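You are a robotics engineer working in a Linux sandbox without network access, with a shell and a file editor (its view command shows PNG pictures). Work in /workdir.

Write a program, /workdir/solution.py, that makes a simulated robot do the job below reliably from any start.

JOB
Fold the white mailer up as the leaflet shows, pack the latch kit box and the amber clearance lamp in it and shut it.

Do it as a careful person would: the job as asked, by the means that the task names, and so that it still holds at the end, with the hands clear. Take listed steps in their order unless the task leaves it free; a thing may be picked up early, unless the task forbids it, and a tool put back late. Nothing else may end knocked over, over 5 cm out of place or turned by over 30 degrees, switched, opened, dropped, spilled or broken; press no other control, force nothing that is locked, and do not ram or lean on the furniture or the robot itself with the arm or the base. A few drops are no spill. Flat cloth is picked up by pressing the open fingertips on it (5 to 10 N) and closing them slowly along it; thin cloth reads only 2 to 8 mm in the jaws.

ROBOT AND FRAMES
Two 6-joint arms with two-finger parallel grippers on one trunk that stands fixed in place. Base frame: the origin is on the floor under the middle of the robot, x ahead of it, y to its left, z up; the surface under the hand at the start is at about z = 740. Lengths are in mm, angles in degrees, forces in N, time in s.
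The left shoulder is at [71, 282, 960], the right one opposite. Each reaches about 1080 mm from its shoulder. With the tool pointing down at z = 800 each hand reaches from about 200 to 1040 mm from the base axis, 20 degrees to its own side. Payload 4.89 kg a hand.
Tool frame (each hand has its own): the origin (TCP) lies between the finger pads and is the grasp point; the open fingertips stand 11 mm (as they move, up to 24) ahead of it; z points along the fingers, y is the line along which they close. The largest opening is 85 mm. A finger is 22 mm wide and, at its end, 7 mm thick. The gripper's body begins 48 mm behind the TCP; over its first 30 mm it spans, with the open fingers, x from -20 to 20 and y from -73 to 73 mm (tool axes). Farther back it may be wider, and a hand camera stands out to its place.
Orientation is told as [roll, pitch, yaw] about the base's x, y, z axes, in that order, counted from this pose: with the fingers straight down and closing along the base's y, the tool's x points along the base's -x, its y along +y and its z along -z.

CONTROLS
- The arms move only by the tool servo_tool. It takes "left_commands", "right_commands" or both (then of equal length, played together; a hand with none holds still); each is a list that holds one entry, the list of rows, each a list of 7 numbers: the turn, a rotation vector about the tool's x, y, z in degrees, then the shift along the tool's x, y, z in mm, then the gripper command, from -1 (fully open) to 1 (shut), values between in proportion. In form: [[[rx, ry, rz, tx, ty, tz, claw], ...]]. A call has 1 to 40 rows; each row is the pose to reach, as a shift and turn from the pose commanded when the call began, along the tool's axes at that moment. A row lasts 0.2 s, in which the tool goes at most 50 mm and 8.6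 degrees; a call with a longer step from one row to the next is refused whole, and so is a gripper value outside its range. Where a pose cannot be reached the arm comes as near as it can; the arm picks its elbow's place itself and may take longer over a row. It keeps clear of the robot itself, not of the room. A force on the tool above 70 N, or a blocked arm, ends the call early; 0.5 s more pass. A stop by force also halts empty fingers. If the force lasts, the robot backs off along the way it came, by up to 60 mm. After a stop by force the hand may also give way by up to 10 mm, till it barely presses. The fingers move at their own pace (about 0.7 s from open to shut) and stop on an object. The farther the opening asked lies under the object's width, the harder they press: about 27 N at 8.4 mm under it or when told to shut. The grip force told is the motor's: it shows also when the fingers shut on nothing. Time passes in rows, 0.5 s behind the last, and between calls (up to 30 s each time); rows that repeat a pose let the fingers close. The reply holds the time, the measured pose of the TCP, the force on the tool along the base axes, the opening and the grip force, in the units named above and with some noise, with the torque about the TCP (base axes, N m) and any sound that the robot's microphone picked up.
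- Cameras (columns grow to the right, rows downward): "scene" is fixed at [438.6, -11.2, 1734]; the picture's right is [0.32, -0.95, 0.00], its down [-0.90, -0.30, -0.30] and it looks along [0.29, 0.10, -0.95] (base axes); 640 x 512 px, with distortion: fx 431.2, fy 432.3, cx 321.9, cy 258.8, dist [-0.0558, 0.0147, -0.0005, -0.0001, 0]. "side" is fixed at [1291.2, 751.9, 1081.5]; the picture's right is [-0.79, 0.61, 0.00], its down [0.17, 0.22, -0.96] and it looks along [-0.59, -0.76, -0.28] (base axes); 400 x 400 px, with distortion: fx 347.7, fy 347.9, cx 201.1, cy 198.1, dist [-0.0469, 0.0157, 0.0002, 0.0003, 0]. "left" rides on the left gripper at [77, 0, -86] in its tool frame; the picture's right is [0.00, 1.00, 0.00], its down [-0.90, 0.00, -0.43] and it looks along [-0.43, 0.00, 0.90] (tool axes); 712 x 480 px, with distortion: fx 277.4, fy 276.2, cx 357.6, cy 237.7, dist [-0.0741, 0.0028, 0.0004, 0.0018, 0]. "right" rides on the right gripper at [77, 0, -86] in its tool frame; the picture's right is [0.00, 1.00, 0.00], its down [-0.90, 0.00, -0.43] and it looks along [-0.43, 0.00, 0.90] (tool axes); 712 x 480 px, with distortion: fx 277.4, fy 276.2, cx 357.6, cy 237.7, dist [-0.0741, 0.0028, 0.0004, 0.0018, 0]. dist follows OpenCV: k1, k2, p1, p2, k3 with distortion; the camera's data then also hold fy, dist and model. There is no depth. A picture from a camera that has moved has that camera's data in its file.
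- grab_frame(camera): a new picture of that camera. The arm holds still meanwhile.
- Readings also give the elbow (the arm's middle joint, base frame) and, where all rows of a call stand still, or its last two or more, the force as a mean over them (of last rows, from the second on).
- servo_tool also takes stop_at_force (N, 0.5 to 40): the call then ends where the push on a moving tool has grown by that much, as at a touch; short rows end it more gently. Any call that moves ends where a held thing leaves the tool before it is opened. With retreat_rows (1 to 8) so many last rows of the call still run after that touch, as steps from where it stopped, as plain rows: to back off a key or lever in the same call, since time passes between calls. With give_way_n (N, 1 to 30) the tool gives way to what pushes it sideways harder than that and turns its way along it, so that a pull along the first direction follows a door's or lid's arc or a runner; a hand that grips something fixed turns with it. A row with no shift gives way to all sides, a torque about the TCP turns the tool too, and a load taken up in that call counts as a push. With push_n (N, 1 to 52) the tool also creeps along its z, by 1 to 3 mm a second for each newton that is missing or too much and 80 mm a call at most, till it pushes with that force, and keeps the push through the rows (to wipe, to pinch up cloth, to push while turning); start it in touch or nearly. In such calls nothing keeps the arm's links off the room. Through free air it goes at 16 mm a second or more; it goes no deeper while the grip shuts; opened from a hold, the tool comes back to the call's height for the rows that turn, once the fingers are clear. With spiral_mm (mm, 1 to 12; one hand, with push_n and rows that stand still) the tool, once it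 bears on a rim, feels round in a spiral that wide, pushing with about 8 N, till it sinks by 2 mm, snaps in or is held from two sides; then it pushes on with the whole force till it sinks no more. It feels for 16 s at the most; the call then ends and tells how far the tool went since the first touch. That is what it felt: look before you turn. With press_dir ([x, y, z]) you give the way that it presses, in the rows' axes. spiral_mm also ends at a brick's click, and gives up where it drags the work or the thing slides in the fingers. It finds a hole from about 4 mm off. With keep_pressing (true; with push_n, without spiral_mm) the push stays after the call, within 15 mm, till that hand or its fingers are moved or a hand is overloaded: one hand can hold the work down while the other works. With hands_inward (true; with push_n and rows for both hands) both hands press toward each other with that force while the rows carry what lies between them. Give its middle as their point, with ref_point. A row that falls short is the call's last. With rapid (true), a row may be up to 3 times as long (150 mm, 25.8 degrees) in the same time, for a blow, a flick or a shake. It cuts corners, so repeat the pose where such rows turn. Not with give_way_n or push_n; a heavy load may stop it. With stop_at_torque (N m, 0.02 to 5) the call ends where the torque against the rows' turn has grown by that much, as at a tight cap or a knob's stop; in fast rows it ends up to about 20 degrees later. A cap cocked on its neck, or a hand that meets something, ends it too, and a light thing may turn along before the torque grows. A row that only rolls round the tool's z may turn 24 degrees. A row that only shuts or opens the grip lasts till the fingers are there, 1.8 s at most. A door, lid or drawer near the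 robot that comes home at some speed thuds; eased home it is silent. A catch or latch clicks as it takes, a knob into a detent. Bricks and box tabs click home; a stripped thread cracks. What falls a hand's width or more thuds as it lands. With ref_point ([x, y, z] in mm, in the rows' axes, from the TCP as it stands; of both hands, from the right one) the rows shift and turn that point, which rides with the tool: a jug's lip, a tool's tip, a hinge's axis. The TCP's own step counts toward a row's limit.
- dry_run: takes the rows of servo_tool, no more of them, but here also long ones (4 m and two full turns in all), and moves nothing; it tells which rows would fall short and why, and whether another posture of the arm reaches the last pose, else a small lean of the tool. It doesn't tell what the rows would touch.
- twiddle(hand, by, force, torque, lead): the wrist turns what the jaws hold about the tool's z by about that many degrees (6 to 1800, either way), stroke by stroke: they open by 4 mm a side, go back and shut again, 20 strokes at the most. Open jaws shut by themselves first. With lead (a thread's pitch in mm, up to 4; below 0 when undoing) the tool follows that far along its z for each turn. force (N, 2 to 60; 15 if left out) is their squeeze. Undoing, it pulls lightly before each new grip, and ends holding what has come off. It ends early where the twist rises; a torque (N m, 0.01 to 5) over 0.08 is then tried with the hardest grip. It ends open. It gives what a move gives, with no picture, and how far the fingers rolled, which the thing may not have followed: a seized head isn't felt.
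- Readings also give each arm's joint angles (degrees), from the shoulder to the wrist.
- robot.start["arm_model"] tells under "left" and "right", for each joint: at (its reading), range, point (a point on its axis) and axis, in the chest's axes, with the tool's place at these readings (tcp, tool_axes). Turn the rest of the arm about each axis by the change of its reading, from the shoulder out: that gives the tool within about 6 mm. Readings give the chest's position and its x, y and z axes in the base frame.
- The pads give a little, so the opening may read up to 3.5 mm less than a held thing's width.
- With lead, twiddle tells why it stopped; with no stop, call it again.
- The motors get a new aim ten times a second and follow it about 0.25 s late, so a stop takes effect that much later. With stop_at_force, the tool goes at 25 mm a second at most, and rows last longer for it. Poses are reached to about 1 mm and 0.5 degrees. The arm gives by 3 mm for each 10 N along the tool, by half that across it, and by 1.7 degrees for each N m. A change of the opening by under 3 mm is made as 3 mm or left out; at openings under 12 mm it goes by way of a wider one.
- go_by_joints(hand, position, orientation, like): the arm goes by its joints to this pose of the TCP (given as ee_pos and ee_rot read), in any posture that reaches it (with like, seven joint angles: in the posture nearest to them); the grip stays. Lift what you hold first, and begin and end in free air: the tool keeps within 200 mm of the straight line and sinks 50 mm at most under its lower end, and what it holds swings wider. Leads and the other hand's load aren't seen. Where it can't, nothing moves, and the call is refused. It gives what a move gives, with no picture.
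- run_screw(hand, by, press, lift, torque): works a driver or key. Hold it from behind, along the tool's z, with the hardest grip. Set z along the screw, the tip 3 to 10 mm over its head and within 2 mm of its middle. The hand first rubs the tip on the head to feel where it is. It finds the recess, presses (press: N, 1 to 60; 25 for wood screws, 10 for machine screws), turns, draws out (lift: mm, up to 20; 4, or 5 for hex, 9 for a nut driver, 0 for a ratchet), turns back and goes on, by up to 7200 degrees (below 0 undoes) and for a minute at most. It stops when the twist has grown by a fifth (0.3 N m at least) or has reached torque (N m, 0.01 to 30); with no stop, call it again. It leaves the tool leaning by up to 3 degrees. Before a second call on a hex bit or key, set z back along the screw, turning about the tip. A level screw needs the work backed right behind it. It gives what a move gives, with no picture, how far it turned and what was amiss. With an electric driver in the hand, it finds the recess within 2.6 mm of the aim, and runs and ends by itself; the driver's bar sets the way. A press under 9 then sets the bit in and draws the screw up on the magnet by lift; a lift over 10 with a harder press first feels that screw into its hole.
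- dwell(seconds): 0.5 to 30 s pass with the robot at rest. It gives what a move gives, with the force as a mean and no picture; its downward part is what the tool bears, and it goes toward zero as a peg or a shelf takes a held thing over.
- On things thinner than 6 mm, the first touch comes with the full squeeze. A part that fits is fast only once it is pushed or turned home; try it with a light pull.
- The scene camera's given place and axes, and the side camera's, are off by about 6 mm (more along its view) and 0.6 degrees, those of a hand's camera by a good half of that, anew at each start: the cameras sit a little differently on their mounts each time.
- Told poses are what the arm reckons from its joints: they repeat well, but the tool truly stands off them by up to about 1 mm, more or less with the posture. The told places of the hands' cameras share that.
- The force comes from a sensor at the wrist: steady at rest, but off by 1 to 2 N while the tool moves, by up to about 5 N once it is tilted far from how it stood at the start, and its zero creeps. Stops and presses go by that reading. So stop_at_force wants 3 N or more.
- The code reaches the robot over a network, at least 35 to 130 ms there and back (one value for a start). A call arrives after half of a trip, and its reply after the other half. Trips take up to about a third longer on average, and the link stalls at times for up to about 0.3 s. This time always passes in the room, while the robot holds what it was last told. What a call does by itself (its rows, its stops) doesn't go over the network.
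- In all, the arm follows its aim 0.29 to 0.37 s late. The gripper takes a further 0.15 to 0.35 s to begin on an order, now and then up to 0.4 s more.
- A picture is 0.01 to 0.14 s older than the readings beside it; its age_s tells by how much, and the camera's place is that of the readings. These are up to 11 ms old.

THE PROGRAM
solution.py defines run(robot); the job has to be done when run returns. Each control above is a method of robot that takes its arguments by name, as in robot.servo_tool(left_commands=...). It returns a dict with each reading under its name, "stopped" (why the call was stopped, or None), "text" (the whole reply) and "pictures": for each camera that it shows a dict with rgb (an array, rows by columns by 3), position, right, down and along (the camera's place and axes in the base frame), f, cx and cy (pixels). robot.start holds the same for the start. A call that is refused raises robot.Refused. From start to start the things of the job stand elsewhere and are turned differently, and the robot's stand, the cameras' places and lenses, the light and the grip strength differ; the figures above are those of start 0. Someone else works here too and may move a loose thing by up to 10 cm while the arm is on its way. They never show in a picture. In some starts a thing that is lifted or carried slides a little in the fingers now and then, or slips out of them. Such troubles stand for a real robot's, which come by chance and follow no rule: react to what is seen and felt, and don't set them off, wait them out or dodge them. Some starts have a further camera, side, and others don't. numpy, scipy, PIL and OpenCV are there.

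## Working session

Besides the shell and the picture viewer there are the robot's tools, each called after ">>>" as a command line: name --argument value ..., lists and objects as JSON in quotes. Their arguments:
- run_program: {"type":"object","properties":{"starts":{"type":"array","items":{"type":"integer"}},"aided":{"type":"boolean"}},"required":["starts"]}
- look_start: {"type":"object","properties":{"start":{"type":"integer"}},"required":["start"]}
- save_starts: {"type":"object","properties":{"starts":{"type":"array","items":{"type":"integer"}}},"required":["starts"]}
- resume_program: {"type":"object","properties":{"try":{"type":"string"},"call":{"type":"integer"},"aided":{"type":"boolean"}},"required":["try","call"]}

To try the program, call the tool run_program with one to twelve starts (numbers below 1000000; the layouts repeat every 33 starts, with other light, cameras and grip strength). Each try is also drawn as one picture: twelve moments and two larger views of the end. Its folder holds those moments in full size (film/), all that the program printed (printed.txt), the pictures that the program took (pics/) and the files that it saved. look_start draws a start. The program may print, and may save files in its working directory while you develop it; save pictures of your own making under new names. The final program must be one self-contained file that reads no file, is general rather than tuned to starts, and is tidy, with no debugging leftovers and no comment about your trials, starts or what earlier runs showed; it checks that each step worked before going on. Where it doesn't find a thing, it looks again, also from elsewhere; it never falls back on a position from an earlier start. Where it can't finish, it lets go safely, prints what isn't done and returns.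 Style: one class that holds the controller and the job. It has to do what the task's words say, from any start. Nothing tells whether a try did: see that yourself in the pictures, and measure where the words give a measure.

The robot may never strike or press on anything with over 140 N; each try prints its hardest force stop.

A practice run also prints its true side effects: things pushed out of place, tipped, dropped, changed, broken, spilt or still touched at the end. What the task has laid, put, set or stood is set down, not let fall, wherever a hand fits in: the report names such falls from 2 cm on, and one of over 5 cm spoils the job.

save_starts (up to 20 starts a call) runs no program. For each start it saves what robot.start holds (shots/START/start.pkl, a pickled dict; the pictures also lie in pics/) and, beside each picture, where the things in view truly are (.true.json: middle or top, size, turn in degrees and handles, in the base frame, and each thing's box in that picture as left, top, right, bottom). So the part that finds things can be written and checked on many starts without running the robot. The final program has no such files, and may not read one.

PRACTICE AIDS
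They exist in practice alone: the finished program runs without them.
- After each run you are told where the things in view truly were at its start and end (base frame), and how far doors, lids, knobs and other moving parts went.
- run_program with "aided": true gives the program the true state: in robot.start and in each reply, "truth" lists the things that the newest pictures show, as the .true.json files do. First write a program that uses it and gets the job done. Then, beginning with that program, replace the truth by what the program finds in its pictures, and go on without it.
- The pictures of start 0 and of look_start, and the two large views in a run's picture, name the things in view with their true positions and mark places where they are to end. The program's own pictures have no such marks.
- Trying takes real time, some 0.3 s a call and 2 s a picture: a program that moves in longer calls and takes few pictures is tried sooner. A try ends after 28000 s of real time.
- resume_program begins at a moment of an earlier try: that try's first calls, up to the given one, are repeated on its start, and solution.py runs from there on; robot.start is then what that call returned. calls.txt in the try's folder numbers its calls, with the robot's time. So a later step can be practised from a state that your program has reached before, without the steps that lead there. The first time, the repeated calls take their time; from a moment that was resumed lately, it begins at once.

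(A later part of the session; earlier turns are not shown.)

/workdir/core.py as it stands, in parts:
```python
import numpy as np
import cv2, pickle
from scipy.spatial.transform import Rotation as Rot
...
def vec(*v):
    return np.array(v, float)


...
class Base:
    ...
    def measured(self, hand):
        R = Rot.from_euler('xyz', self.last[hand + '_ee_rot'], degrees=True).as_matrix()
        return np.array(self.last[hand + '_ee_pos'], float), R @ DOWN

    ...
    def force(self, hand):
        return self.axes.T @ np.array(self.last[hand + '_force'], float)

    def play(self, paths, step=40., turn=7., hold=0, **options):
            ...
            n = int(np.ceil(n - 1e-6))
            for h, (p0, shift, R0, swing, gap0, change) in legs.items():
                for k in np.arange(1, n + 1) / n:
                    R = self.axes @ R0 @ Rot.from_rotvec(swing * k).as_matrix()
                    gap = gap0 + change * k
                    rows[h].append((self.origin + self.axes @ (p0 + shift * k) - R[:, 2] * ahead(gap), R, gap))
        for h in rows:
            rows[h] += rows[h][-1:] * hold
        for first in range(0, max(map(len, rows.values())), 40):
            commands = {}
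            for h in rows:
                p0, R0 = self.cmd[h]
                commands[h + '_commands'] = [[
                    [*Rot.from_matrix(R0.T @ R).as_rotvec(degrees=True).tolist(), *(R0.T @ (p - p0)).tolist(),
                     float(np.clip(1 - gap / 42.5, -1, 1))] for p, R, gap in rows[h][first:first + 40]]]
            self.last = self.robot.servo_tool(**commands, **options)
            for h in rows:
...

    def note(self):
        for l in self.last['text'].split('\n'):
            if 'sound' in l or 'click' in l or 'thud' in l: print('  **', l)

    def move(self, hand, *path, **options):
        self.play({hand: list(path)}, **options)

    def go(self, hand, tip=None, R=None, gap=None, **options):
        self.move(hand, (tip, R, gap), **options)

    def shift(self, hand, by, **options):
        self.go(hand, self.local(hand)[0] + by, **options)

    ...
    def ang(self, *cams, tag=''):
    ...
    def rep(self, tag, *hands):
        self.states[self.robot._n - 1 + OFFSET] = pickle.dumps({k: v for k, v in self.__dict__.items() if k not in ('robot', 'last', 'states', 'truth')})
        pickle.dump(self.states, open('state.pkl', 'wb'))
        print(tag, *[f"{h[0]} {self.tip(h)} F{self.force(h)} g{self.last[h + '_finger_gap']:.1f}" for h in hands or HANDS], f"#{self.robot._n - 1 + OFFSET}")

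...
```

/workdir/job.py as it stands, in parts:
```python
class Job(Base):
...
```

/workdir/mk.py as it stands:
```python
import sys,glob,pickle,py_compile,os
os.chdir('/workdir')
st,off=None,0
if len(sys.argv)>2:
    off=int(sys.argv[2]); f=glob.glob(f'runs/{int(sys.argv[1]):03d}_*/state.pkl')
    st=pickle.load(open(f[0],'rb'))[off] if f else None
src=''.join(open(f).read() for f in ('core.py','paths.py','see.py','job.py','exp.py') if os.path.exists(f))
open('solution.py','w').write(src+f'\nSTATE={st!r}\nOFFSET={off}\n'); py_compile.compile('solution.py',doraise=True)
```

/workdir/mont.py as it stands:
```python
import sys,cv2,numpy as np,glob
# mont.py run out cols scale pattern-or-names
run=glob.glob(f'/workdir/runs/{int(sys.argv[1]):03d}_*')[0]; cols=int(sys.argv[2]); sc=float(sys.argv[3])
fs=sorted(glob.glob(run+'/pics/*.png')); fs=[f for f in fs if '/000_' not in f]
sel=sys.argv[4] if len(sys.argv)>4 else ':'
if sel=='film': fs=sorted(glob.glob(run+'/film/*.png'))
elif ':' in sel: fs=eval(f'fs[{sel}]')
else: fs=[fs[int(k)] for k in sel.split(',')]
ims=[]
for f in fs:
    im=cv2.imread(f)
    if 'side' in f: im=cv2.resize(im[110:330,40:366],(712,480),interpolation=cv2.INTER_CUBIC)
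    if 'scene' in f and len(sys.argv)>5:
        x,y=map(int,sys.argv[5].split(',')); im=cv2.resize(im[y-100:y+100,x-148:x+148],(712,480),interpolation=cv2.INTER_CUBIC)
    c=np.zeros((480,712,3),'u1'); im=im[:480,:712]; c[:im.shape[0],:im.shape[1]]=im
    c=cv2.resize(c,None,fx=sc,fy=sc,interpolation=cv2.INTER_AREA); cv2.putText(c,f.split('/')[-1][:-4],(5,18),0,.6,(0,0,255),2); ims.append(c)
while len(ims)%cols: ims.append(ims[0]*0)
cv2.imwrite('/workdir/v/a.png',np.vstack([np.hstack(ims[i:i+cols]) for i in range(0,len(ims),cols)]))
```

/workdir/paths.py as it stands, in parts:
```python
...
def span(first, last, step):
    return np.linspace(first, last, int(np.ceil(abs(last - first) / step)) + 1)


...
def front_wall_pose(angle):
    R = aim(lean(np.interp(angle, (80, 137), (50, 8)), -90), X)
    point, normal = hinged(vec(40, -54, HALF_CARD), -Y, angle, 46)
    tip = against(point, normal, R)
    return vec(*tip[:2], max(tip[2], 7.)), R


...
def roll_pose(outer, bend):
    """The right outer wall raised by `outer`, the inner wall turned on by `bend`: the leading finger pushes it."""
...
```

>>> resume_program --try "020_start0" --call 168 --aided true

```text
start 0: the program crashed; ended at 345 s after 33 calls; force stops 0; side effects: ml box is still touched; ml box right side is still touched; ml box right inner is still touched; picture: runs/021_start0/film.png
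truly, at the start (base frame, mm): white mailer middle [728.0, 112.0, 741.0], turned -115.0 degrees; latch kit box middle [972.0, 298.0, 749.0], turned -121.0 degrees; white mailer inside top [732.0, 110.0, 743.0], turned -115.0 degrees; amber clearance lamp middle [506.0, -120.0, 749.0], turned -150.0 degrees; white mailer right inner wall middle [645.0, -63.0, 741.0], turned to 0.0 degrees (shut 90.0, open 0.0); white mailer left front ear middle [701.0, 251.0, 741.0], turned to -0.0 degrees (shut 90.0, open 0.0); white mailer right wall top middle [660.0, -32.0, 741.0], turned to 0.0 degrees (shut 90.0, open 0.0); white mailer right outer wall middle [675.0, -1.0, 741.0], turned to -0.0 degrees (shut 90.0, open 0.0); white mailer right front ear middle [604.0, 45.0, 741.0], turned to -0.0 degrees (shut 90.0, open 0.0); white mailer left wall top middle [797.0, 257.0, 741.0], turned to 0.0 degrees (shut 90.0, open 0.0); white mailer left inner wall middle [812.0, 287.0, 741.0], turned to 0.0 degrees (shut 90.0, open 0.0); white mailer left outer wall middle [782.0, 225.0, 741.0], turned to -0.0 degrees (shut 90.0, open 0.0); white mailer front wall middle [651.0, 149.0, 741.0], turned to 0.0 degrees (shut 90.0, open 0.0); white mailer right back ear middle [756.0, -27.0, 741.0], turned to 0.0 degrees (shut 90.0, open 0.0); brown bullet plug middle [656.0, -372.0, 746.0], turned 45.0 degrees; brown bullet plug middle [634.0, -395.0, 746.0], turned 45.0 degrees
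truly, at the end (base frame, mm): white mailer middle [709.0, 61.0, 741.0], turned -98.0 degrees; latch kit box middle [972.0, 298.0, 749.0], turned -121.0 degrees; white mailer inside top [713.0, 60.0, 743.0], turned -98.0 degrees; amber clearance lamp middle [506.0, -120.0, 749.0], turned -150.0 degrees; white mailer right inner wall middle [699.0, -13.0, 784.0], turned to 126.1 degrees (shut 90.0, open 0.0); white mailer right wall top middle [697.0, -30.0, 808.0], turned to 24.0 degrees (shut 90.0, open 0.0); white mailer right outer wall middle [696.0, -31.0, 773.0], turned to 90.4 degrees (shut 90.0, open 0.0); white mailer right front ear middle [662.0, -23.0, 775.0], turned to 90.0 degrees (shut 90.0, open 0.0); white mailer right back ear middle [734.0, -33.0, 776.0], turned to 89.9 degrees (shut 90.0, open 0.0); white mailer front wall middle [650.0, 69.0, 772.0], turned to 80.5 degrees (shut 90.0, open 0.0); white mailer back wall middle [770.0, 53.0, 772.0], turned to 76.8 degrees (shut 90.0, open 0.0); white mailer left outer wall middle [726.0, 185.0, 742.0], turned to 0.1 degrees (shut 90.0, open 0.0); white mailer left front ear middle [665.0, 182.0, 771.0], turned to -1.1 degrees (shut 90.0, open 0.0); white mailer left back ear middle [785.0, 165.0, 771.0], turned to -1.2 degrees (shut 90.0, open 0.0); white mailer right lid wing middle [765.0, -51.0, 856.0], turned to 24.3 degrees (shut 90.0, open 0.0); white mailer left wall top middle [730.0, 219.0, 742.0], turned to 0.4 degrees (shut 90.0, open 0.0)
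truly, parts that move: white mailer right inner wall turns from 90 (shut) to 0 (open) degrees: 0 at the start, 0 to 126.1 on the way, 126.1 at the end; white mailer left front ear turns from 90 (shut) to 0 (open) degrees: -0 at the start, -1.1 to -0 on the way, -1.1 at the end; white mailer right wall top turns from 90 (shut) to 0 (open) degrees: 0 at the start, -0.3 to 24 on the way, 24 at the end; white mailer right outer wall turns from 90 (shut) to 0 (open) degrees: -0 at the start, -0.1 to 91 on the way, 90.4 at the end; white mailer right front ear turns from 90 (shut) to 0 (open) degrees: -0 at the start, -0 to 94.3 on the way, 90 at the end; white mailer left wall top turns from 90 (shut) to 0 (open) degrees: 0 at the start, 0 to 0.4 on the way, 0.4 at the end; white mailer left inner wall turns from 90 (shut) to 0 (open) degrees: 0 at the start, 0 to 0 on the way, -0 at the end; white mailer left outer wall turns from 90 (shut) to 0 (open) degrees: -0 at the start, -0 to 0.2 on the way, 0.1 at the end
22.9
   frame [708.6  60.8] -97.6 8
scoop l [-25.6   5.    6. ] F[-0.  -4.5 20. ] g0.0 r [245.3  -3.    6.5] F[-1.  -0.8  3.2] g0.0 #180
(0, np.float64(40.0)) r [205.3  -3.5  21.1] F[-0.1 -1.3  2. ] g0.0 #181
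    Bwall=77 Fwall=81 LBear=-1 LFear=-1 LLwing=-1 RFear=88 RIwall=26 ROwall=6 RWtop=3 (array([-0.2,  0.4,  1. ]), -98.0, 0)
(np.float64(50.0), 40) r [144.6  -4.   98.6] F[ 1.6 -1.3  2.6] g0.0 #185
    Bwall=77 Fwall=81 LBear=-1 LFear=-1 RBear=87 RFear=88 RIwall=39 RLwing=24 ROwall=45 RWtop=10 (array([-0.2,  0.4,  1. ]), -98.0, 0)
(np.float64(90.0), 40) r [ 87.5  -3.4 102.6] F[ 0.6 -0.   1.5] g34.7 #189
    Bwall=77 Fwall=81 LBear=-1 LFear=-1 RBear=89 RFear=89 RIwall=36 RLwing=24 ROwall=88 RWtop=8 (array([-0.2,  0.4,  1. ]), -98.0, 0)
(90, np.float64(90.0)) r [76.3 -4.  72.7] F[-0.4  0.8  3. ] g58.5 #193
    Bwall=77 Fwall=81 LBear=-1 LFear=-1 RBear=93 RFear=94 RIwall=77 RLwing=24 ROwall=91 RWtop=14 (array([-0.2,  0.4,  1. ]), -98.0, 0)
(90, np.float64(130.0)) r [74.8 -3.9 43.5] F[-0.5 -0.5  2.4] g41.5 #197
    Bwall=77 Fwall=81 LBear=-1 LFear=-1 RBear=89 RFear=89 RIwall=118 RLwing=24 ROwall=89 RWtop=11 (array([-0.2,  0.4,  1. ]), -98.0, 0)
!! stopped in row 7 (right hand): the held thing left the tool; the commanded pose is now the measured one []
Traceback (most recent call last):
  File "solution.py", line 291, in run
    s.move(h, *[roll_pose(*k) for k in part], hold=2); s.rep(part[-1], h); s.ang('scene', 'side', 'left')
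    ~~~~~~^^^^^^^^^^^^^^^^^^^^^^^^^^^^^^^^^^^^^^^^^^^
  File "solution.py", line 119, in move
    self.play({hand: list(path)}, **options)
    ~~~~~~~~~^^^^^^^^^^^^^^^^^^^^^^^^^^^^^^^
  File "solution.py", line 110, in play
    if not options: raise SystemError('stopped')
                    ^^^^^^^^^^^^^^^^^^^^^^^^^^^^
SystemError: stopped
```

```bash
cd /workdir && ls runs/021_start0/pics | grep png | tail -9 && python3 mont.py 21 2 0.9 -4,-1,-2,-3 330,260
```

```text
230_scene.png
231_side.png
232_left.png
234_scene.png
235_side.png
236_left.png
238_scene.png
239_side.png
240_left.png
```

View /workdir/v/a.png

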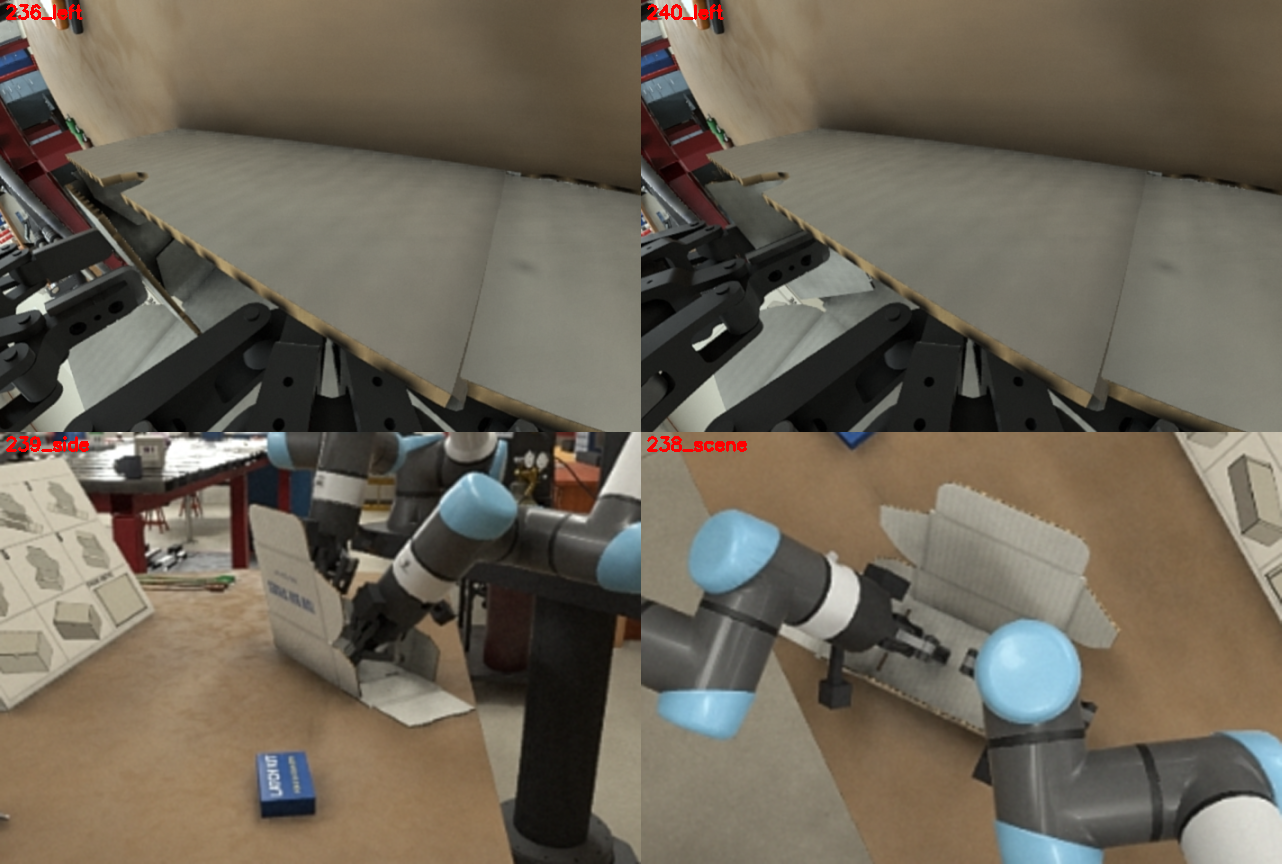

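```bash
cd /workdir && python3 - <<'EOF'
s=open('core.py').read()
a=s.index("        for first in range(0, max(map"); b=s.index("    def note(self)")
s=s[:a]+'''        first, total = 0, max(map(len, rows.values()))
        while first < total:
            part = {h: rows[h][first:first + 40] for h in rows}
            commands = {}
            for h in part:
                p0, R0 = self.cmd[h]
                commands[h + '_commands'] = [[
                    [*Rot.from_matrix(R0.T @ R).as_rotvec(degrees=True).tolist(), *(R0.T @ (p - p0)).tolist(),
                     float(np.clip(1 - gap / 42.5, -1, 1))] for p, R, gap in part[h]]]
            self.last = self.robot.servo_tool(**commands, **options)
            self.note()
            stop = self.last['stopped']
            row = re.search(r'row (\\d+)', stop or '')
            done = int(row[1]) if row else min(40, total - first)
            for h in part:
                p, R, self.gap[h] = part[h][done - 1]
                self.cmd[h] = self.measured(h) if stop else (p, R)
            first += done
            if stop or 'reach' in self.last['text']:
                print('!!', stop, [l for l in self.last['text'].split('\\n') if 'reach' in l])
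                if stop and 'left the tool' in stop: continue
                if not options: raise SystemError('stopped')
                break

'''+s[b:]
s=s.replace("import cv2, pickle","import cv2, pickle, re")
open('core.py','w').write(s)
EOF
cat > exp.py <<'EOF'


def run(robot):
    s = Job(robot); h = 'right'
    for part in ([(90, b) for b in span(130, 150, 8)], [(90, b) for b in span(150, 160, 5)], [(90, b) for b in span(160, 170, 5)], [(90, b) for b in span(170, 180, 5)]):
        s.move(h, *[roll_pose(*k) for k in part], hold=2); s.rep(part[-1][1], h); print(s.last['right_grasp_force'], s.gap[h]); s.ang('scene', 'side')
    s.go(h, gap=0, hold=4); s.rep('shut', h); s.ang('scene', 'side', 'right')
    s.go(h, gap=25, hold=4); s.shift(h, Z*70); s.ang('scene', 'side', 'right'); s.rep('free', h)
EOF
python3 mk.py 21 197
```

```text
(no output)
```

>>> resume_program --try "021_start0" --call 197 --aided true

```text
start 0: the program ran to its end; ended at 360 s after 21 calls; force stops 0; side effects: ml box is still touched; picture: runs/022_start0/film.png
truly, at the start (base frame, mm): white mailer middle [728.0, 112.0, 741.0], turned -115.0 degrees; latch kit box middle [972.0, 298.0, 749.0], turned -121.0 degrees; white mailer inside top [732.0, 110.0, 743.0], turned -115.0 degrees; amber clearance lamp middle [506.0, -120.0, 749.0], turned -150.0 degrees; white mailer right inner wall middle [645.0, -63.0, 741.0], turned to 0.0 degrees (shut 90.0, open 0.0); white mailer left front ear middle [701.0, 251.0, 741.0], turned to -0.0 degrees (shut 90.0, open 0.0); white mailer right wall top middle [660.0, -32.0, 741.0], turned to 0.0 degrees (shut 90.0, open 0.0); white mailer right outer wall middle [675.0, -1.0, 741.0], turned to -0.0 degrees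 (shut 90.0, open 0.0); white mailer right front ear middle [604.0, 45.0, 741.0], turned to -0.0 degrees (shut 90.0, open 0.0); white mailer left wall top middle [797.0, 257.0, 741.0], turned to 0.0 degrees (shut 90.0, open 0.0); white mailer left inner wall middle [812.0, 287.0, 741.0], turned to 0.0 degrees (shut 90.0, open 0.0); white mailer left outer wall middle [782.0, 225.0, 741.0], turned to -0.0 degrees (shut 90.0, open 0.0); white mailer front wall middle [651.0, 149.0, 741.0], turned to 0.0 degrees (shut 90.0, open 0.0); white mailer right back ear middle [756.0, -27.0, 741.0], turned to 0.0 degrees (shut 90.0, open 0.0); brown bullet plug middle [656.0, -372.0, 746.0], turned 45.0 degrees; brown bullet plug middle [634.0, -395.0, 746.0], turned 45.0 degrees
truly, at the end (base frame, mm): white mailer middle [708.0, 58.0, 741.0], turned -97.0 degrees; latch kit box middle [972.0, 298.0, 749.0], turned -121.0 degrees; white mailer inside top [712.0, 57.0, 743.0], turned -97.0 degrees; amber clearance lamp middle [506.0, -120.0, 749.0], turned -150.0 degrees; white mailer right inner wall middle [695.0, -48.0, 812.0], turned to 73.1 degrees (shut 90.0, open 0.0); white mailer back wall middle [769.0, 50.0, 772.0], turned to 78.1 degrees (shut 90.0, open 0.0); white mailer front wall middle [650.0, 65.0, 772.0], turned to 80.6 degrees (shut 90.0, open 0.0); white mailer right lid wing middle [763.0, -53.0, 857.0], turned to 24.3 degrees (shut 90.0, open 0.0); white mailer right wall top middle [692.0, -74.0, 794.0], turned to 27.6 degrees (shut 90.0, open 0.0); white mailer left outer wall middle [724.0, 182.0, 742.0], turned to 0.3 degrees (shut 90.0, open 0.0); white mailer right front ear middle [662.0, -28.0, 775.0], turned to 88.0 degrees (shut 90.0, open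 0.0); white mailer left back ear middle [783.0, 163.0, 771.0], turned to -1.1 degrees (shut 90.0, open 0.0); white mailer left front ear middle [663.0, 178.0, 771.0], turned to -1.0 degrees (shut 90.0, open 0.0); white mailer right back ear middle [734.0, -37.0, 776.0], turned to 87.1 degrees (shut 90.0, open 0.0); white mailer right outer wall middle [695.0, -54.0, 766.0], turned to 51.5 degrees (shut 90.0, open 0.0); white mailer left wall top middle [728.0, 216.0, 742.0], turned to 0.4 degrees (shut 90.0, open 0.0)
truly, parts that move: white mailer right inner wall turns from 90 (shut) to 0 (open) degrees: 0 at the start, 0 to 128.7 on the way, 73.1 at the end; white mailer left front ear turns from 90 (shut) to 0 (open) degrees: -0 at the start, -1.1 to -0 on the way, -1 at the end; white mailer right wall top turns from 90 (shut) to 0 (open) degrees: 0 at the start, -0.3 to 56.2 on the way, 27.6 at the end; white mailer right outer wall turns from 90 (shut) to 0 (open) degrees: -0 at the start, -0 to 91 on the way, 51.5 at the end; white mailer right front ear turns from 90 (shut) to 0 (open) degrees: -0 at the start, -0 to 94.3 on the way, 88 at the end; white mailer left wall top turns from 90 (shut) to 0 (open) degrees: 0 at the start, 0 to 0.4 on the way, 0.4 at the end; white mailer left inner wall turns from 90 (shut) to 0 (open) degrees: 0 at the start, 0 to 0 on the way, 0 at the end; white mailer left outer wall turns from 90 (shut) to 0 (open) degrees: -0 at the start, -0 to 0.3 on the way, 0.3 at the end
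!! stopped in row 6 (right hand): the held thing left the tool; the commanded pose is now the measured one []
150.0 r [79.  -4.1 35. ] F[-2.   1.2  2. ] g30.9 #198
0.9 30.367636199648558
    Bwall=77 Fwall=80 LBear=-1 LFear=-1 RBear=90 RFear=90 RIwall=129 RLwing=24 ROwall=90 RWtop=15 (array([-0.2,  0.4,  1. ]), -98.0, 0)
160.0 r [82.3 -3.8 31.3] F[-3.6  0.4  2.6] g25.8 #201
4.5 23.9425454344764
    Bwall=77 Fwall=80 LBear=-1 LFear=-1 RBear=90 RFear=90 RIwall=126 RLwing=24 ROwall=90 RWtop=27 (array([0.8, 0.5, 1. ]), -98.0, 0)
170.0 r [85.7 -3.7 29.3] F[-4.2  0.5  4.4] g20.4 #204
7.6 17.34220994700263
    Bwall=77 Fwall=80 LBear=-1 RBear=90 RFear=90 RIwall=124 RLwing=24 ROwall=90 RWtop=39 (array([0.8, 0.5, 1. ]), -97.0, 0)
180.0 r [89.5 -3.6 27. ] F[-3.9 -0.1  2.9] g15.0 #207
12.3 10.400000000000006
    Bwall=78 Fwall=80 LBear=-1 RBear=90 RFear=90 RIwall=123 RLwing=24 ROwall=90 RWtop=48 (array([ 1.9, -0.3,  1. ]), -97.0, 0)
shut r [91.6 -3.8 27. ] F[ 2.1 -0.   3.1] g9.5 #210
    Bwall=79 Fwall=81 LBear=-1 RBear=90 RFear=90 RIwall=122 RLwing=24 ROwall=90 RWtop=56 (array([ 1.9, -0.3,  1. ]), -97.0, 0)
    Bwall=78 Fwall=81 LBear=-1 RBear=87 RFear=88 RIwall=73 RLwing=24 ROwall=52 RWtop=28 (array([ 2.9, -0.2,  1. ]), -97.0, 0)
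free r [90.8 -4.  96. ] F[ 0.  -0.2  0.8] g25.5 #218
```

```bash
cd /workdir && cat > exp.py <<'EOF'


def run(robot):
    s = Job(robot); h = 'right'
    print(s.last['right_grasp_force'])
    for k in range(5):
        s.shift(h, -3 * Z, step=1.5, hold=2); s.rep(k, h); s.ang('scene')
    s.shift(h, 8 * Z, step=2); s.rep('up', h); s.ang('scene')
    s.go(h, gap=25, hold=4); s.ang('scene'); s.shift(h, Z*80); s.ang('scene', 'side', 'right'); s.rep('free', h)
EOF
python3 mk.py 22 210
```

```text
(no output)
```

>>> resume_program --try "022_start0" --call 210 --aided true

```text
start 0: the program ran to its end; ended at 371 s after 18 calls; force stops 0; side effects: ml box is still touched; picture: runs/023_start0/film.png
truly, at the start (base frame, mm): white mailer middle [728.0, 112.0, 741.0], turned -115.0 degrees; latch kit box middle [972.0, 298.0, 749.0], turned -121.0 degrees; white mailer inside top [732.0, 110.0, 743.0], turned -115.0 degrees; amber clearance lamp middle [506.0, -120.0, 749.0], turned -150.0 degrees; white mailer right inner wall middle [645.0, -63.0, 741.0], turned to 0.0 degrees (shut 90.0, open 0.0); white mailer left front ear middle [701.0, 251.0, 741.0], turned to -0.0 degrees (shut 90.0, open 0.0); white mailer right wall top middle [660.0, -32.0, 741.0], turned to 0.0 degrees (shut 90.0, open 0.0); white mailer right outer wall middle [675.0, -1.0, 741.0], turned to -0.0 degrees (shut 90.0, open 0.0); white mailer right front ear middle [604.0, 45.0, 741.0], turned to -0.0 degrees (shut 90.0, open 0.0); white mailer left wall top middle [797.0, 257.0, 741.0], turned to 0.0 degrees (shut 90.0, open 0.0); white mailer left inner wall middle [812.0, 287.0, 741.0], turned to 0.0 degrees (shut 90.0, open 0.0); white mailer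 left outer wall middle [782.0, 225.0, 741.0], turned to -0.0 degrees (shut 90.0, open 0.0); white mailer front wall middle [651.0, 149.0, 741.0], turned to 0.0 degrees (shut 90.0, open 0.0); white mailer right back ear middle [756.0, -27.0, 741.0], turned to 0.0 degrees (shut 90.0, open 0.0); brown bullet plug middle [656.0, -372.0, 746.0], turned 45.0 degrees; brown bullet plug middle [634.0, -395.0, 746.0], turned 45.0 degrees
truly, at the end (base frame, mm): white mailer middle [709.0, 59.0, 741.0], turned -97.0 degrees; latch kit box middle [972.0, 298.0, 749.0], turned -121.0 degrees; white mailer inside top [713.0, 58.0, 743.0], turned -97.0 degrees; amber clearance lamp middle [506.0, -120.0, 749.0], turned -150.0 degrees; white mailer right inner wall middle [696.0, -45.0, 809.0], turned to 73.1 degrees (shut 90.0, open 0.0); white mailer front wall middle [650.0, 66.0, 772.0], turned to 80.7 degrees (shut 90.0, open 0.0); white mailer back wall middle [769.0, 51.0, 772.0], turned to 78.1 degrees (shut 90.0, open 0.0); white mailer right lid wing middle [764.0, -52.0, 857.0], turned to 24.3 degrees (shut 90.0, open 0.0); white mailer right wall top middle [693.0, -73.0, 794.0], turned to 33.4 degrees (shut 90.0, open 0.0); white mailer left outer wall middle [724.0, 183.0, 742.0], turned to 0.1 degrees (shut 90.0, open 0.0); white mailer right front ear middle [663.0, -27.0, 775.0], turned to 88.0 degrees (shut 90.0, open 0.0); white mailer left back ear middle [783.0, 164.0, 771.0], turned to -1.1 degrees (shut 90.0, open 0.0); white mailer left front ear middle [664.0, 179.0, 771.0], turned to -1.0 degrees (shut 90.0, open 0.0); white mailer right back ear middle [734.0, -36.0, 776.0], turned to 87.1 degrees (shut 90.0, open 0.0); white mailer right outer wall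 middle [695.0, -54.0, 766.0], turned to 51.6 degrees (shut 90.0, open 0.0); white mailer left wall top middle [728.0, 217.0, 742.0], turned to 0.4 degrees (shut 90.0, open 0.0)
truly, parts that move: white mailer right inner wall turns from 90 (shut) to 0 (open) degrees: 0 at the start, 0 to 128.7 on the way, 73.1 at the end; white mailer left front ear turns from 90 (shut) to 0 (open) degrees: -0 at the start, -1.1 to -0 on the way, -1 at the end; white mailer right wall top turns from 90 (shut) to 0 (open) degrees: 0 at the start, 0 to 60.7 on the way, 33.4 at the end; white mailer right outer wall turns from 90 (shut) to 0 (open) degrees: -0 at the start, -0 to 90.5 on the way, 51.6 at the end; white mailer right front ear turns from 90 (shut) to 0 (open) degrees: -0 at the start, -0 to 90 on the way, 88 at the end; white mailer left wall top turns from 90 (shut) to 0 (open) degrees: 0 at the start, 0 to 0.4 on the way, 0.4 at the end; white mailer left inner wall turns from 90 (shut) to 0 (open) degrees: 0 at the start, 0 to 0 on the way, 0 at the end; white mailer left outer wall turns from 90 (shut) to 0 (open) degrees: -0 at the start, -0 to 0.1 on the way, 0.1 at the end
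21.1
0 r [91.4 -3.6 26.7] F[ 4.6 -0.1  9.1] g9.2 #211
    Bwall=79 Fwall=81 LBear=-1 RBear=90 RFear=90 RIwall=122 RLwing=24 ROwall=90 RWtop=57 (array([ 1.9, -0.3,  1. ]), -97.0, 0)
1 r [91.3 -3.5 26.6] F[ 7.2 -4.6 15.9] g9.2 #213
    Bwall=80 Fwall=81 LBear=-1 RBear=90 RFear=90 RIwall=121 RLwing=24 ROwall=90 RWtop=58 (array([1.8, 0.7, 1. ]), -97.0, 0)
2 r [91.3 -3.6 26.4] F[ 4.3 -3.8 21.1] g9.2 #215
    Bwall=80 Fwall=81 LBear=-1 RBear=90 RFear=90 RIwall=120 RLwing=24 ROwall=90 RWtop=59 (array([0.8, 0.5, 1. ]), -97.0, 0)
3 r [91.3 -3.6 26.3] F[ 5.4 -4.7 25. ] g9.2 #217
    Bwall=80 Fwall=81 LBear=-1 RBear=90 RFear=90 RIwall=120 RLwing=24 ROwall=90 RWtop=60 (array([0.8, 0.5, 1. ]), -97.0, 0)
4 r [91.2 -3.  23.2] F[ 4.7 -2.8 25.4] g9.2 #219
    Bwall=80 Fwall=81 LBear=-1 RBear=90 RFear=90 RIwall=119 RLwing=24 ROwall=90 RWtop=60 (array([0.8, 0.5, 1. ]), -97.0, 0)
up r [91.2 -3.1 23. ] F[4.  0.4 9.9] g9.2 #221
    Bwall=80 Fwall=81 LBear=-1 RBear=90 RFear=90 RIwall=119 RLwing=24 ROwall=90 RWtop=61 (array([0.8, 0.5, 1. ]), -97.0, 0)
    Bwall=80 Fwall=81 LBear=-1 RBear=90 RFear=90 RIwall=117 RLwing=24 ROwall=90 RWtop=53 (array([0.8, 0.5, 1. ]), -97.0, 0)
    Bwall=78 Fwall=81 LBear=-1 RBear=87 RFear=88 RIwall=73 RLwing=24 ROwall=52 RWtop=33 (array([1.8, 0.7, 1. ]), -97.0, 0)
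free r [91.1 -4.2 99.5] F[ 0.  -0.1  0.4] g25.2 #228
```

```bash
cd /workdir && cat > exp.py <<'EOF'


def run(robot):
    s = Job(robot); h = 'right'
    R = roll_pose(90, 90)[1]
    def pose(inner, outer, z): return vec((inner + outer) / 2, -4, z), R, outer - inner
    p, _, g = roll_pose(90, 60); print(p, g)
    s.move(h, roll_pose(90, 48), pose(56, 90, 94), pose(50, 85, 82), pose(48, 84, 76), hold=2); s.rep('over', h); s.ang('scene')
    for z in (72, 69, 66, 63, 60):
        s.move(h, pose(48, 84, z), step=2, hold=2); s.rep(z, h); s.ang('scene')
    robot.dwell(seconds=8); s.ang('scene'); s.rep('held', h)
    s.move(h, pose(48, 84, 78), step=6, hold=2); s.ang('scene')
    s.move(h, pose(48, 118, 80), hold=4); s.ang('scene'); s.rep('open', h)
    for k in ((46, 110, 66), (46, 102, 56), (50, 97, 46), (60, 96, 37), (72, 96, 31), (80, 96, 28), (86, 96, 27), (91, 91, 27)):
        s.move(h, pose(*k), step=4, hold=3); s.rep(k, h); s.ang('scene')
    s.go(h, gap=25, hold=4); s.ang('scene'); s.shift(h, Z*80); s.ang('scene', 'side', 'right'); s.rep('free', h)
EOF
python3 mk.py 21 189
```

```text
(no output)
```

>>> resume_program --try "021_start0" --call 189 --aided true

```text
start 0: the program ran to its end; ended at 385 s after 40 calls; force stops 0; side effects: ml box is still touched; picture: runs/024_start0/film.png
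truly, at the start (base frame, mm): white mailer middle [728.0, 112.0, 741.0], turned -115.0 degrees; latch kit box middle [972.0, 298.0, 749.0], turned -121.0 degrees; white mailer inside top [732.0, 110.0, 743.0], turned -115.0 degrees; amber clearance lamp middle [506.0, -120.0, 749.0], turned -150.0 degrees; white mailer right inner wall middle [645.0, -63.0, 741.0], turned to 0.0 degrees (shut 90.0, open 0.0); white mailer left front ear middle [701.0, 251.0, 741.0], turned to -0.0 degrees (shut 90.0, open 0.0); white mailer right wall top middle [660.0, -32.0, 741.0], turned to 0.0 degrees (shut 90.0, open 0.0); white mailer right outer wall middle [675.0, -1.0, 741.0], turned to -0.0 degrees (shut 90.0, open 0.0); white mailer right front ear middle [604.0, 45.0, 741.0], turned to -0.0 degrees (shut 90.0, open 0.0); white mailer left wall top middle [797.0, 257.0, 741.0], turned to 0.0 degrees (shut 90.0, open 0.0); white mailer left inner wall middle [812.0, 287.0, 741.0], turned to 0.0 degrees (shut 90.0, open 0.0); white mailer left outer wall middle [782.0, 225.0, 741.0], turned to -0.0 degrees (shut 90.0, open 0.0); white mailer front wall middle [651.0, 149.0, 741.0], turned to 0.0 degrees (shut 90.0, open 0.0); white mailer right back ear middle [756.0, -27.0, 741.0], turned to 0.0 degrees (shut 90.0, open 0.0); brown bullet plug middle [656.0, -372.0, 746.0], turned 45.0 degrees; brown bullet plug middle [634.0, -395.0, 746.0], turned 45.0 degrees
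truly, at the end (base frame, mm): white mailer middle [709.0, 61.0, 741.0], turned -98.0 degrees; latch kit box middle [972.0, 298.0, 749.0], turned -121.0 degrees; white mailer inside top [713.0, 60.0, 743.0], turned -98.0 degrees; amber clearance lamp middle [506.0, -120.0, 749.0], turned -150.0 degrees; white mailer right inner wall middle [695.0, -42.0, 812.0], turned to 71.8 degrees (shut 90.0, open 0.0); white mailer front wall middle [650.0, 69.0, 772.0], turned to 80.1 degrees (shut 90.0, open 0.0); white mailer back wall middle [769.0, 53.0, 772.0], turned to 78.1 degrees (shut 90.0, open 0.0); white mailer right lid wing middle [763.0, -51.0, 857.0], turned to 24.3 degrees (shut 90.0, open 0.0); white mailer right wall top middle [692.0, -69.0, 796.0], turned to 29.9 degrees (shut 90.0, open 0.0); white mailer left outer wall middle [726.0, 185.0, 742.0], turned to 0.3 degrees (shut 90.0, open 0.0); white mailer left front ear middle [666.0, 181.0, 771.0], turned to -1.0 degrees (shut 90.0, open 0.0); white mailer left back ear middle [785.0, 165.0, 771.0], turned to -1.1 degrees (shut 90.0, open 0.0); white mailer right front ear middle [662.0, -24.0, 775.0], turned to 88.0 degrees (shut 90.0, open 0.0); white mailer right back ear middle [734.0, -34.0, 776.0], turned to 87.1 degrees (shut 90.0, open 0.0); white mailer right outer wall middle [694.0, -50.0, 767.0], turned to 53.5 degrees (shut 90.0, open 0.0); white mailer left wall top middle [731.0, 219.0, 742.0], turned to 0.3 degrees (shut 90.0, open 0.0)
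truly, parts that move: white mailer right inner wall turns from 90 (shut) to 0 (open) degrees: 0 at the start, 0 to 122.4 on the way, 71.8 at the end; white mailer left front ear turns from 90 (shut) to 0 (open) degrees: -0 at the start, -1.1 to -0 on the way, -1 at the end; white mailer right wall top turns from 90 (shut) to 0 (open) degrees: 0 at the start, -0.3 to 57.4 on the way, 29.9 at the end; white mailer right outer wall turns from 90 (shut) to 0 (open) degrees: -0 at the start, -0 to 93.9 on the way, 53.5 at the end; white mailer right front ear turns from 90 (shut) to 0 (open) degrees: -0 at the start, -0 to 115.4 on the way, 88 at the end; white mailer left wall top turns from 90 (shut) to 0 (open) degrees: 0 at the start, 0 to 0.4 on the way, 0.3 at the end; white mailer left inner wall turns from 90 (shut) to 0 (open) degrees: 0 at the start, 0 to 0 on the way, 0 at the end; white mailer left outer wall turns from 90 (shut) to 0 (open) degrees: -0 at the start, -0 to 0.3 on the way, 0.3 at the end
[-0.2,  0.4,  1. ]), -98.0, 0)
60 r [66.4 -2.9 62. ] F[1.5 0.4 6.1] g38.8 #200
    Bwall=77 Fwall=80 LBear=-1 RBear=105 RFear=113 RIwall=59 RLwing=24 ROwall=94 RWtop=46 (array([-0.2,  0.4,  1. ]), -98.0, 0)
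    Bwall=76 Fwall=80 LBear=-1 RBear=103 RFear=109 RIwall=59 RLwing=24 ROwall=93 RWtop=47 (array([-0.2,  0.4,  1. ]), -98.0, 0)
held r [66.4 -2.9 62. ] F[1.5 0.4 6.1] g38.8 #203
    Bwall=76 Fwall=80 LBear=-1 RBear=89 RFear=89 RIwall=51 RLwing=24 ROwall=89 RWtop=35 (array([-0.2,  0.4,  1. ]), -98.0, 0)
    Bwall=76 Fwall=80 LBear=-1 RBear=88 RFear=88 RIwall=54 RLwing=24 ROwall=84 RWtop=36 (array([-0.2,  0.4,  1. ]), -98.0, 0)
open r [82.7 -4.6 79.5] F[-0.6  0.6  1.9] g70.7 #207
(46, 110, 66) r [77.9 -4.  65.7] F[-0.5 -0.4  2.4] g63.9 #208
    Bwall=76 Fwall=80 LBear=-1 RBear=88 RFear=88 RIwall=62 RLwing=24 ROwall=84 RWtop=42 (array([-0.2,  0.4,  1. ]), -98.0, 0)
(46, 102, 56) r [74.  -3.8 55.9] F[-0.8 -0.1  2.3] g56.1 #210
    Bwall=76 Fwall=80 LBear=-1 RBear=88 RFear=88 RIwall=68 RLwing=24 ROwall=86 RWtop=46 (array([-0.2,  0.4,  1. ]), -98.0, 0)
(50, 97, 46) r [73.  -4.  46.4] F[-0.  -0.4  3.3] g46.9 #212
    Bwall=76 Fwall=80 LBear=-1 RBear=89 RFear=89 RIwall=75 RLwing=24 ROwall=89 RWtop=49 (array([-0.2,  0.4,  1. ]), -98.0, 0)
(60, 96, 37) r [77.8 -3.9 37.6] F[-0.5 -0.1  2.5] g36.4 #214
    Bwall=76 Fwall=80 LBear=-1 RBear=89 RFear=89 RIwall=90 RLwing=24 ROwall=88 RWtop=50 (array([-0.2,  0.4,  1. ]), -98.0, 0)
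(72, 96, 31) r [82.7 -4.2 31.5] F[-2.2  0.   3.9] g24.5 #216
    Bwall=76 Fwall=80 LBear=-1 RBear=89 RFear=89 RIwall=108 RLwing=24 ROwall=89 RWtop=49 (array([-0.2,  0.4,  1. ]), -98.0, 0)
(80, 96, 28) r [84.9 -4.1 29.9] F[-7.5  0.4  5.4] g20.1 #218
    Bwall=77 Fwall=80 LBear=-1 RBear=89 RFear=89 RIwall=114 RLwing=24 ROwall=90 RWtop=49 (array([-0.2,  0.4,  1. ]), -98.0, 0)
(86, 96, 27) r [88.1 -3.9 28.1] F[-8.3  1.7  3.4] g13.3 #220
    Bwall=78 Fwall=80 LBear=-1 RBear=90 RFear=90 RIwall=122 RLwing=24 ROwall=90 RWtop=50 (array([-0.2,  0.4,  1. ]), -98.0, 0)
(91, 91, 27) r [89.7 -4.2 27.2] F[-4.1 -0.3  3.4] g9.2 #222
    Bwall=79 Fwall=80 LBear=-1 RBear=90 RFear=90 RIwall=122 RLwing=24 ROwall=90 RWtop=57 (array([-0.2,  0.4,  1. ]), -98.0, 0)
    Bwall=79 Fwall=80 LBear=-1 RBear=90 RFear=90 RIwall=120 RLwing=24 ROwall=90 RWtop=49 (array([-0.2,  0.4,  1. ]), -98.0, 0)
    Bwall=78 Fwall=80 LBear=-1 RBear=87 RFear=88 RIwall=72 RLwing=24 ROwall=54 RWtop=30 (array([-0.2,  0.4,  1. ]), -98.0, 0)
free r [ 91.3  -4.1 106.5] F[-0.2  0.4  0.3] g25.2 #229
```

```bash
cd /workdir && head -14 runs/024_start0/printed.txt
```

```text
[87.1 -4.  96.4] 58.0
over r [65.5 -4.3 76. ] F[-0.3 -0.6  2.9] g36.0 #190
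    Bwall=77 Fwall=80 LBear=-1 LFear=-1 RBear=89 RFear=89 RIwall=67 RLwing=24 ROwall=89 RWtop=22 (array([-0.2,  0.4,  1. ]), -98.0, 0)
72 r [65.8 -3.9 74. ] F[-0.7  0.3  6.8] g36.0 #192
    Bwall=77 Fwall=80 LBear=-1 LFear=-1 RBear=89 RFear=89 RIwall=70 RLwing=24 ROwall=89 RWtop=22 (array([-0.2,  0.4,  1. ]), -98.0, 0)
69 r [65.9 -3.7 72.9] F[ 0.1 -0.1  9.7] g36.7 #194
    Bwall=77 Fwall=80 LBear=-1 LFear=-1 RBear=90 RFear=90 RIwall=69 RLwing=24 ROwall=90 RWtop=22 (array([-0.2,  0.4,  1. ]), -98.0, 0)
66 r [66.7 -3.3 70.1] F[ 1.8 -0.2 10.6] g38.1 #196
    Bwall=77 Fwall=80 LBear=-1 LFear=-1 RBear=103 RFear=108 RIwall=66 RLwing=24 ROwall=93 RWtop=26 (array([-0.2,  0.4,  1. ]), -98.0, 0)
63 r [66.9 -2.9 67.2] F[ 2.3 -0.2 10.8] g38.4 #198
    Bwall=77 Fwall=80 LBear=-1 LFear=-1 RBear=106 RFear=115 RIwall=59 RLwing=24 ROwall=94 RWtop=39 (array([-0.2,  0.4,  1. ]), -98.0, 0)
60 r [66.4 -2.9 62. ] F[1.5 0.4 6.1] g38.8 #200
    Bwall=77 Fwall=80 LBear=-1 RBear=105 RFear=113 RIwall=59 RLwing=24 ROwall=94 RWtop=46 (array([-0.2,  0.4,  1. ]), -98.0, 0)
    Bwall=76 Fwall=80 LBear=-1 RBear=103 RFear=109 RIwall=59 RLwing=24 ROwall=93 RWtop=47 (array([-0.2,  0.4,  1. ]), -98.0, 0)
```

```bash
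cd /workdir && cat > exp.py <<'EOF'


def run(robot):
    s = Job(robot); h = 'right'
    a = 140
    for newtons in (12, 22, 32, 42):
        while True:
            a += 4
            s.move(h, front_wall_pose(a), hold=2)
            if np.linalg.norm(s.force(h)) > newtons - 3 or a > 185: break
        robot.dwell(seconds=10); s.shift(h, 0 * Z, hold=1); s.rep(a, h); s.ang()
        s.move(h, *[front_wall_pose(k) for k in span(a, 65, 10)]); s.ang(tag='   rest')
        s.move(h, *[front_wall_pose(k) for k in span(65, a, 10)])
EOF
python3 mk.py 19 107
```

```text
(no output)
```

>>> resume_program --try "019_start0" --call 107 --aided true

```text
start 0: the program ran to its end; ended at 290 s after 37 calls; force stops 0; side effects: ml box is still touched; ml box front is still touched; picture: runs/025_start0/film.png
truly, at the start (base frame, mm): white mailer middle [728.0, 112.0, 741.0], turned -115.0 degrees; latch kit box middle [972.0, 298.0, 749.0], turned -121.0 degrees; white mailer inside top [732.0, 110.0, 743.0], turned -115.0 degrees; amber clearance lamp middle [506.0, -120.0, 749.0], turned -150.0 degrees; white mailer right inner wall middle [645.0, -63.0, 741.0], turned to 0.0 degrees (shut 90.0, open 0.0); white mailer left front ear middle [701.0, 251.0, 741.0], turned to -0.0 degrees (shut 90.0, open 0.0); white mailer right wall top middle [660.0, -32.0, 741.0], turned to 0.0 degrees (shut 90.0, open 0.0); white mailer right outer wall middle [675.0, -1.0, 741.0], turned to -0.0 degrees (shut 90.0, open 0.0); white mailer right front ear middle [604.0, 45.0, 741.0], turned to -0.0 degrees (shut 90.0, open 0.0); white mailer left wall top middle [797.0, 257.0, 741.0], turned to 0.0 degrees (shut 90.0, open 0.0); white mailer left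 inner wall middle [812.0, 287.0, 741.0], turned to 0.0 degrees (shut 90.0, open 0.0); white mailer left outer wall middle [782.0, 225.0, 741.0], turned to -0.0 degrees (shut 90.0, open 0.0); white mailer front wall middle [651.0, 149.0, 741.0], turned to 0.0 degrees (shut 90.0, open 0.0); white mailer right back ear middle [756.0, -27.0, 741.0], turned to 0.0 degrees (shut 90.0, open 0.0); brown bullet plug middle [656.0, -372.0, 746.0], turned 45.0 degrees; brown bullet plug middle [634.0, -395.0, 746.0], turned 45.0 degrees
truly, at the end (base frame, mm): white mailer middle [712.0, 61.0, 741.0], turned -97.0 degrees; latch kit box middle [972.0, 298.0, 749.0], turned -121.0 degrees; white mailer inside top [716.0, 61.0, 743.0], turned -97.0 degrees; amber clearance lamp middle [506.0, -120.0, 749.0], turned -150.0 degrees; white mailer front wall middle [688.0, 64.0, 751.0], turned to 161.5 degrees (shut 90.0, open 0.0); white mailer back wall middle [773.0, 53.0, 772.0], turned to 77.5 degrees (shut 90.0, open 0.0); white mailer right front ear middle [668.0, -28.0, 773.0], turned to -78.9 degrees (shut 90.0, open 0.0); white mailer left front ear middle [692.0, 159.0, 773.0], turned to -78.9 degrees (shut 90.0, open 0.0); white mailer left back ear middle [787.0, 166.0, 771.0], turned to -1.2 degrees (shut 90.0, open 0.0); white mailer left outer wall middle [728.0, 185.0, 742.0], turned to 0.2 degrees (shut 90.0, open 0.0); white mailer right outer wall middle [696.0, -63.0, 742.0], turned to 0.1 degrees (shut 90.0, open 0.0); white mailer right back ear middle [758.0, -59.0, 771.0], turned to -1.2 degrees (shut 90.0, open 0.0); white mailer lid middle [790.0, 51.0, 854.0], turned to 1.1 degrees (shut 90.0, open 0.0); white mailer left wall top middle [733.0,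 220.0, 742.0], turned to 0.4 degrees (shut 90.0, open 0.0); white mailer left lid wing middle [803.0, 156.0, 855.0], turned to 0.0 degrees (shut 90.0, open 0.0); white mailer right wall top middle [692.0, -97.0, 742.0], turned to -0.3 degrees (shut 90.0, open 0.0)
truly, parts that move: white mailer right inner wall turns from 90 (shut) to 0 (open) degrees: 0 at the start, 0 to 0.2 on the way, 0.2 at the end; white mailer left front ear turns from 90 (shut) to 0 (open) degrees: -0 at the start, -78.9 to 0.1 on the way, -78.9 at the end; white mailer right wall top turns from 90 (shut) to 0 (open) degrees: 0 at the start, -0.3 to 0 on the way, -0.3 at the end; white mailer right outer wall turns from 90 (shut) to 0 (open) degrees: -0 at the start, -0 to 0.7 on the way, 0.1 at the end; white mailer right front ear turns from 90 (shut) to 0 (open) degrees: -0 at the start, -78.9 to 0.1 on the way, -78.9 at the end; white mailer left wall top turns from 90 (shut) to 0 (open) degrees: 0 at the start, 0 to 0.5 on the way, 0.4 at the end; white mailer left inner wall turns from 90 (shut) to 0 (open) degrees: 0 at the start, 0 to 0 on the way, -0 at the end; white mailer left outer wall turns from 90 (shut) to 0 (open) degrees: -0 at the start, -0 to 0.8 on the way, 0.2 at the end
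148 r [ 39.5 -18.2  31.7] F[-0.2 -6.2  5.3] g0.0 #111
    Bwall=78 Fwall=143 LBear=-1 LFear=-18 lid=1 RBear=-1 RFear=-18 RLwing=1 (array([-0.4,  0.7,  1. ]), -98.0, 0)
      rest Bwall=78 Fwall=85 LBear=-1 LFear=-7 lid=1 RBear=-1 RFear=-7 (array([-0.4,  0.7,  1. ]), -98.0, 0)
172 r [ 40.  -10.4  17.1] F[ 2.  -7.6 16.6] g0.0 #123
    Bwall=78 Fwall=161 LBear=-1 LFear=-78 lid=1 RBear=-1 RFear=-78 (array([-0.4,  0.7,  1. ]), -98.0, 0)
      rest Bwall=78 Fwall=96 LBear=-1 LFear=-44 lid=1 RBear=-1 RFear=-44 (array([-0.4,  0.7,  1. ]), -98.0, 0)
188 r [ 39.7 -10.8  16.4] F[  2.8 -12.8  21.6] g0.0 #133
    Bwall=78 Fwall=161 LBear=-1 LFear=-79 lid=1 RBear=-1 RFear=-79 (array([-0.6,  1.7,  1. ]), -98.0, 0)
      rest Bwall=78 Fwall=97 LBear=-1 LFear=-45 lid=1 RBear=-1 RFear=-45 (array([-0.6,  1.7,  1. ]), -98.0, 0)
192 r [ 39.9 -10.5  16.3] F[  2.5 -10.9  20.3] g0.0 #140
    Bwall=78 Fwall=161 LBear=-1 LFear=-79 lid=1 RBear=-1 RFear=-79 (array([-0.6,  1.7,  1. ]), -97.0, 0)
      rest Bwall=78 Fwall=97 LBear=-1 LFear=-45 lid=1 RBear=-1 RFear=-45 (array([-0.6,  1.7,  1. ]), -97.0, 0)
```

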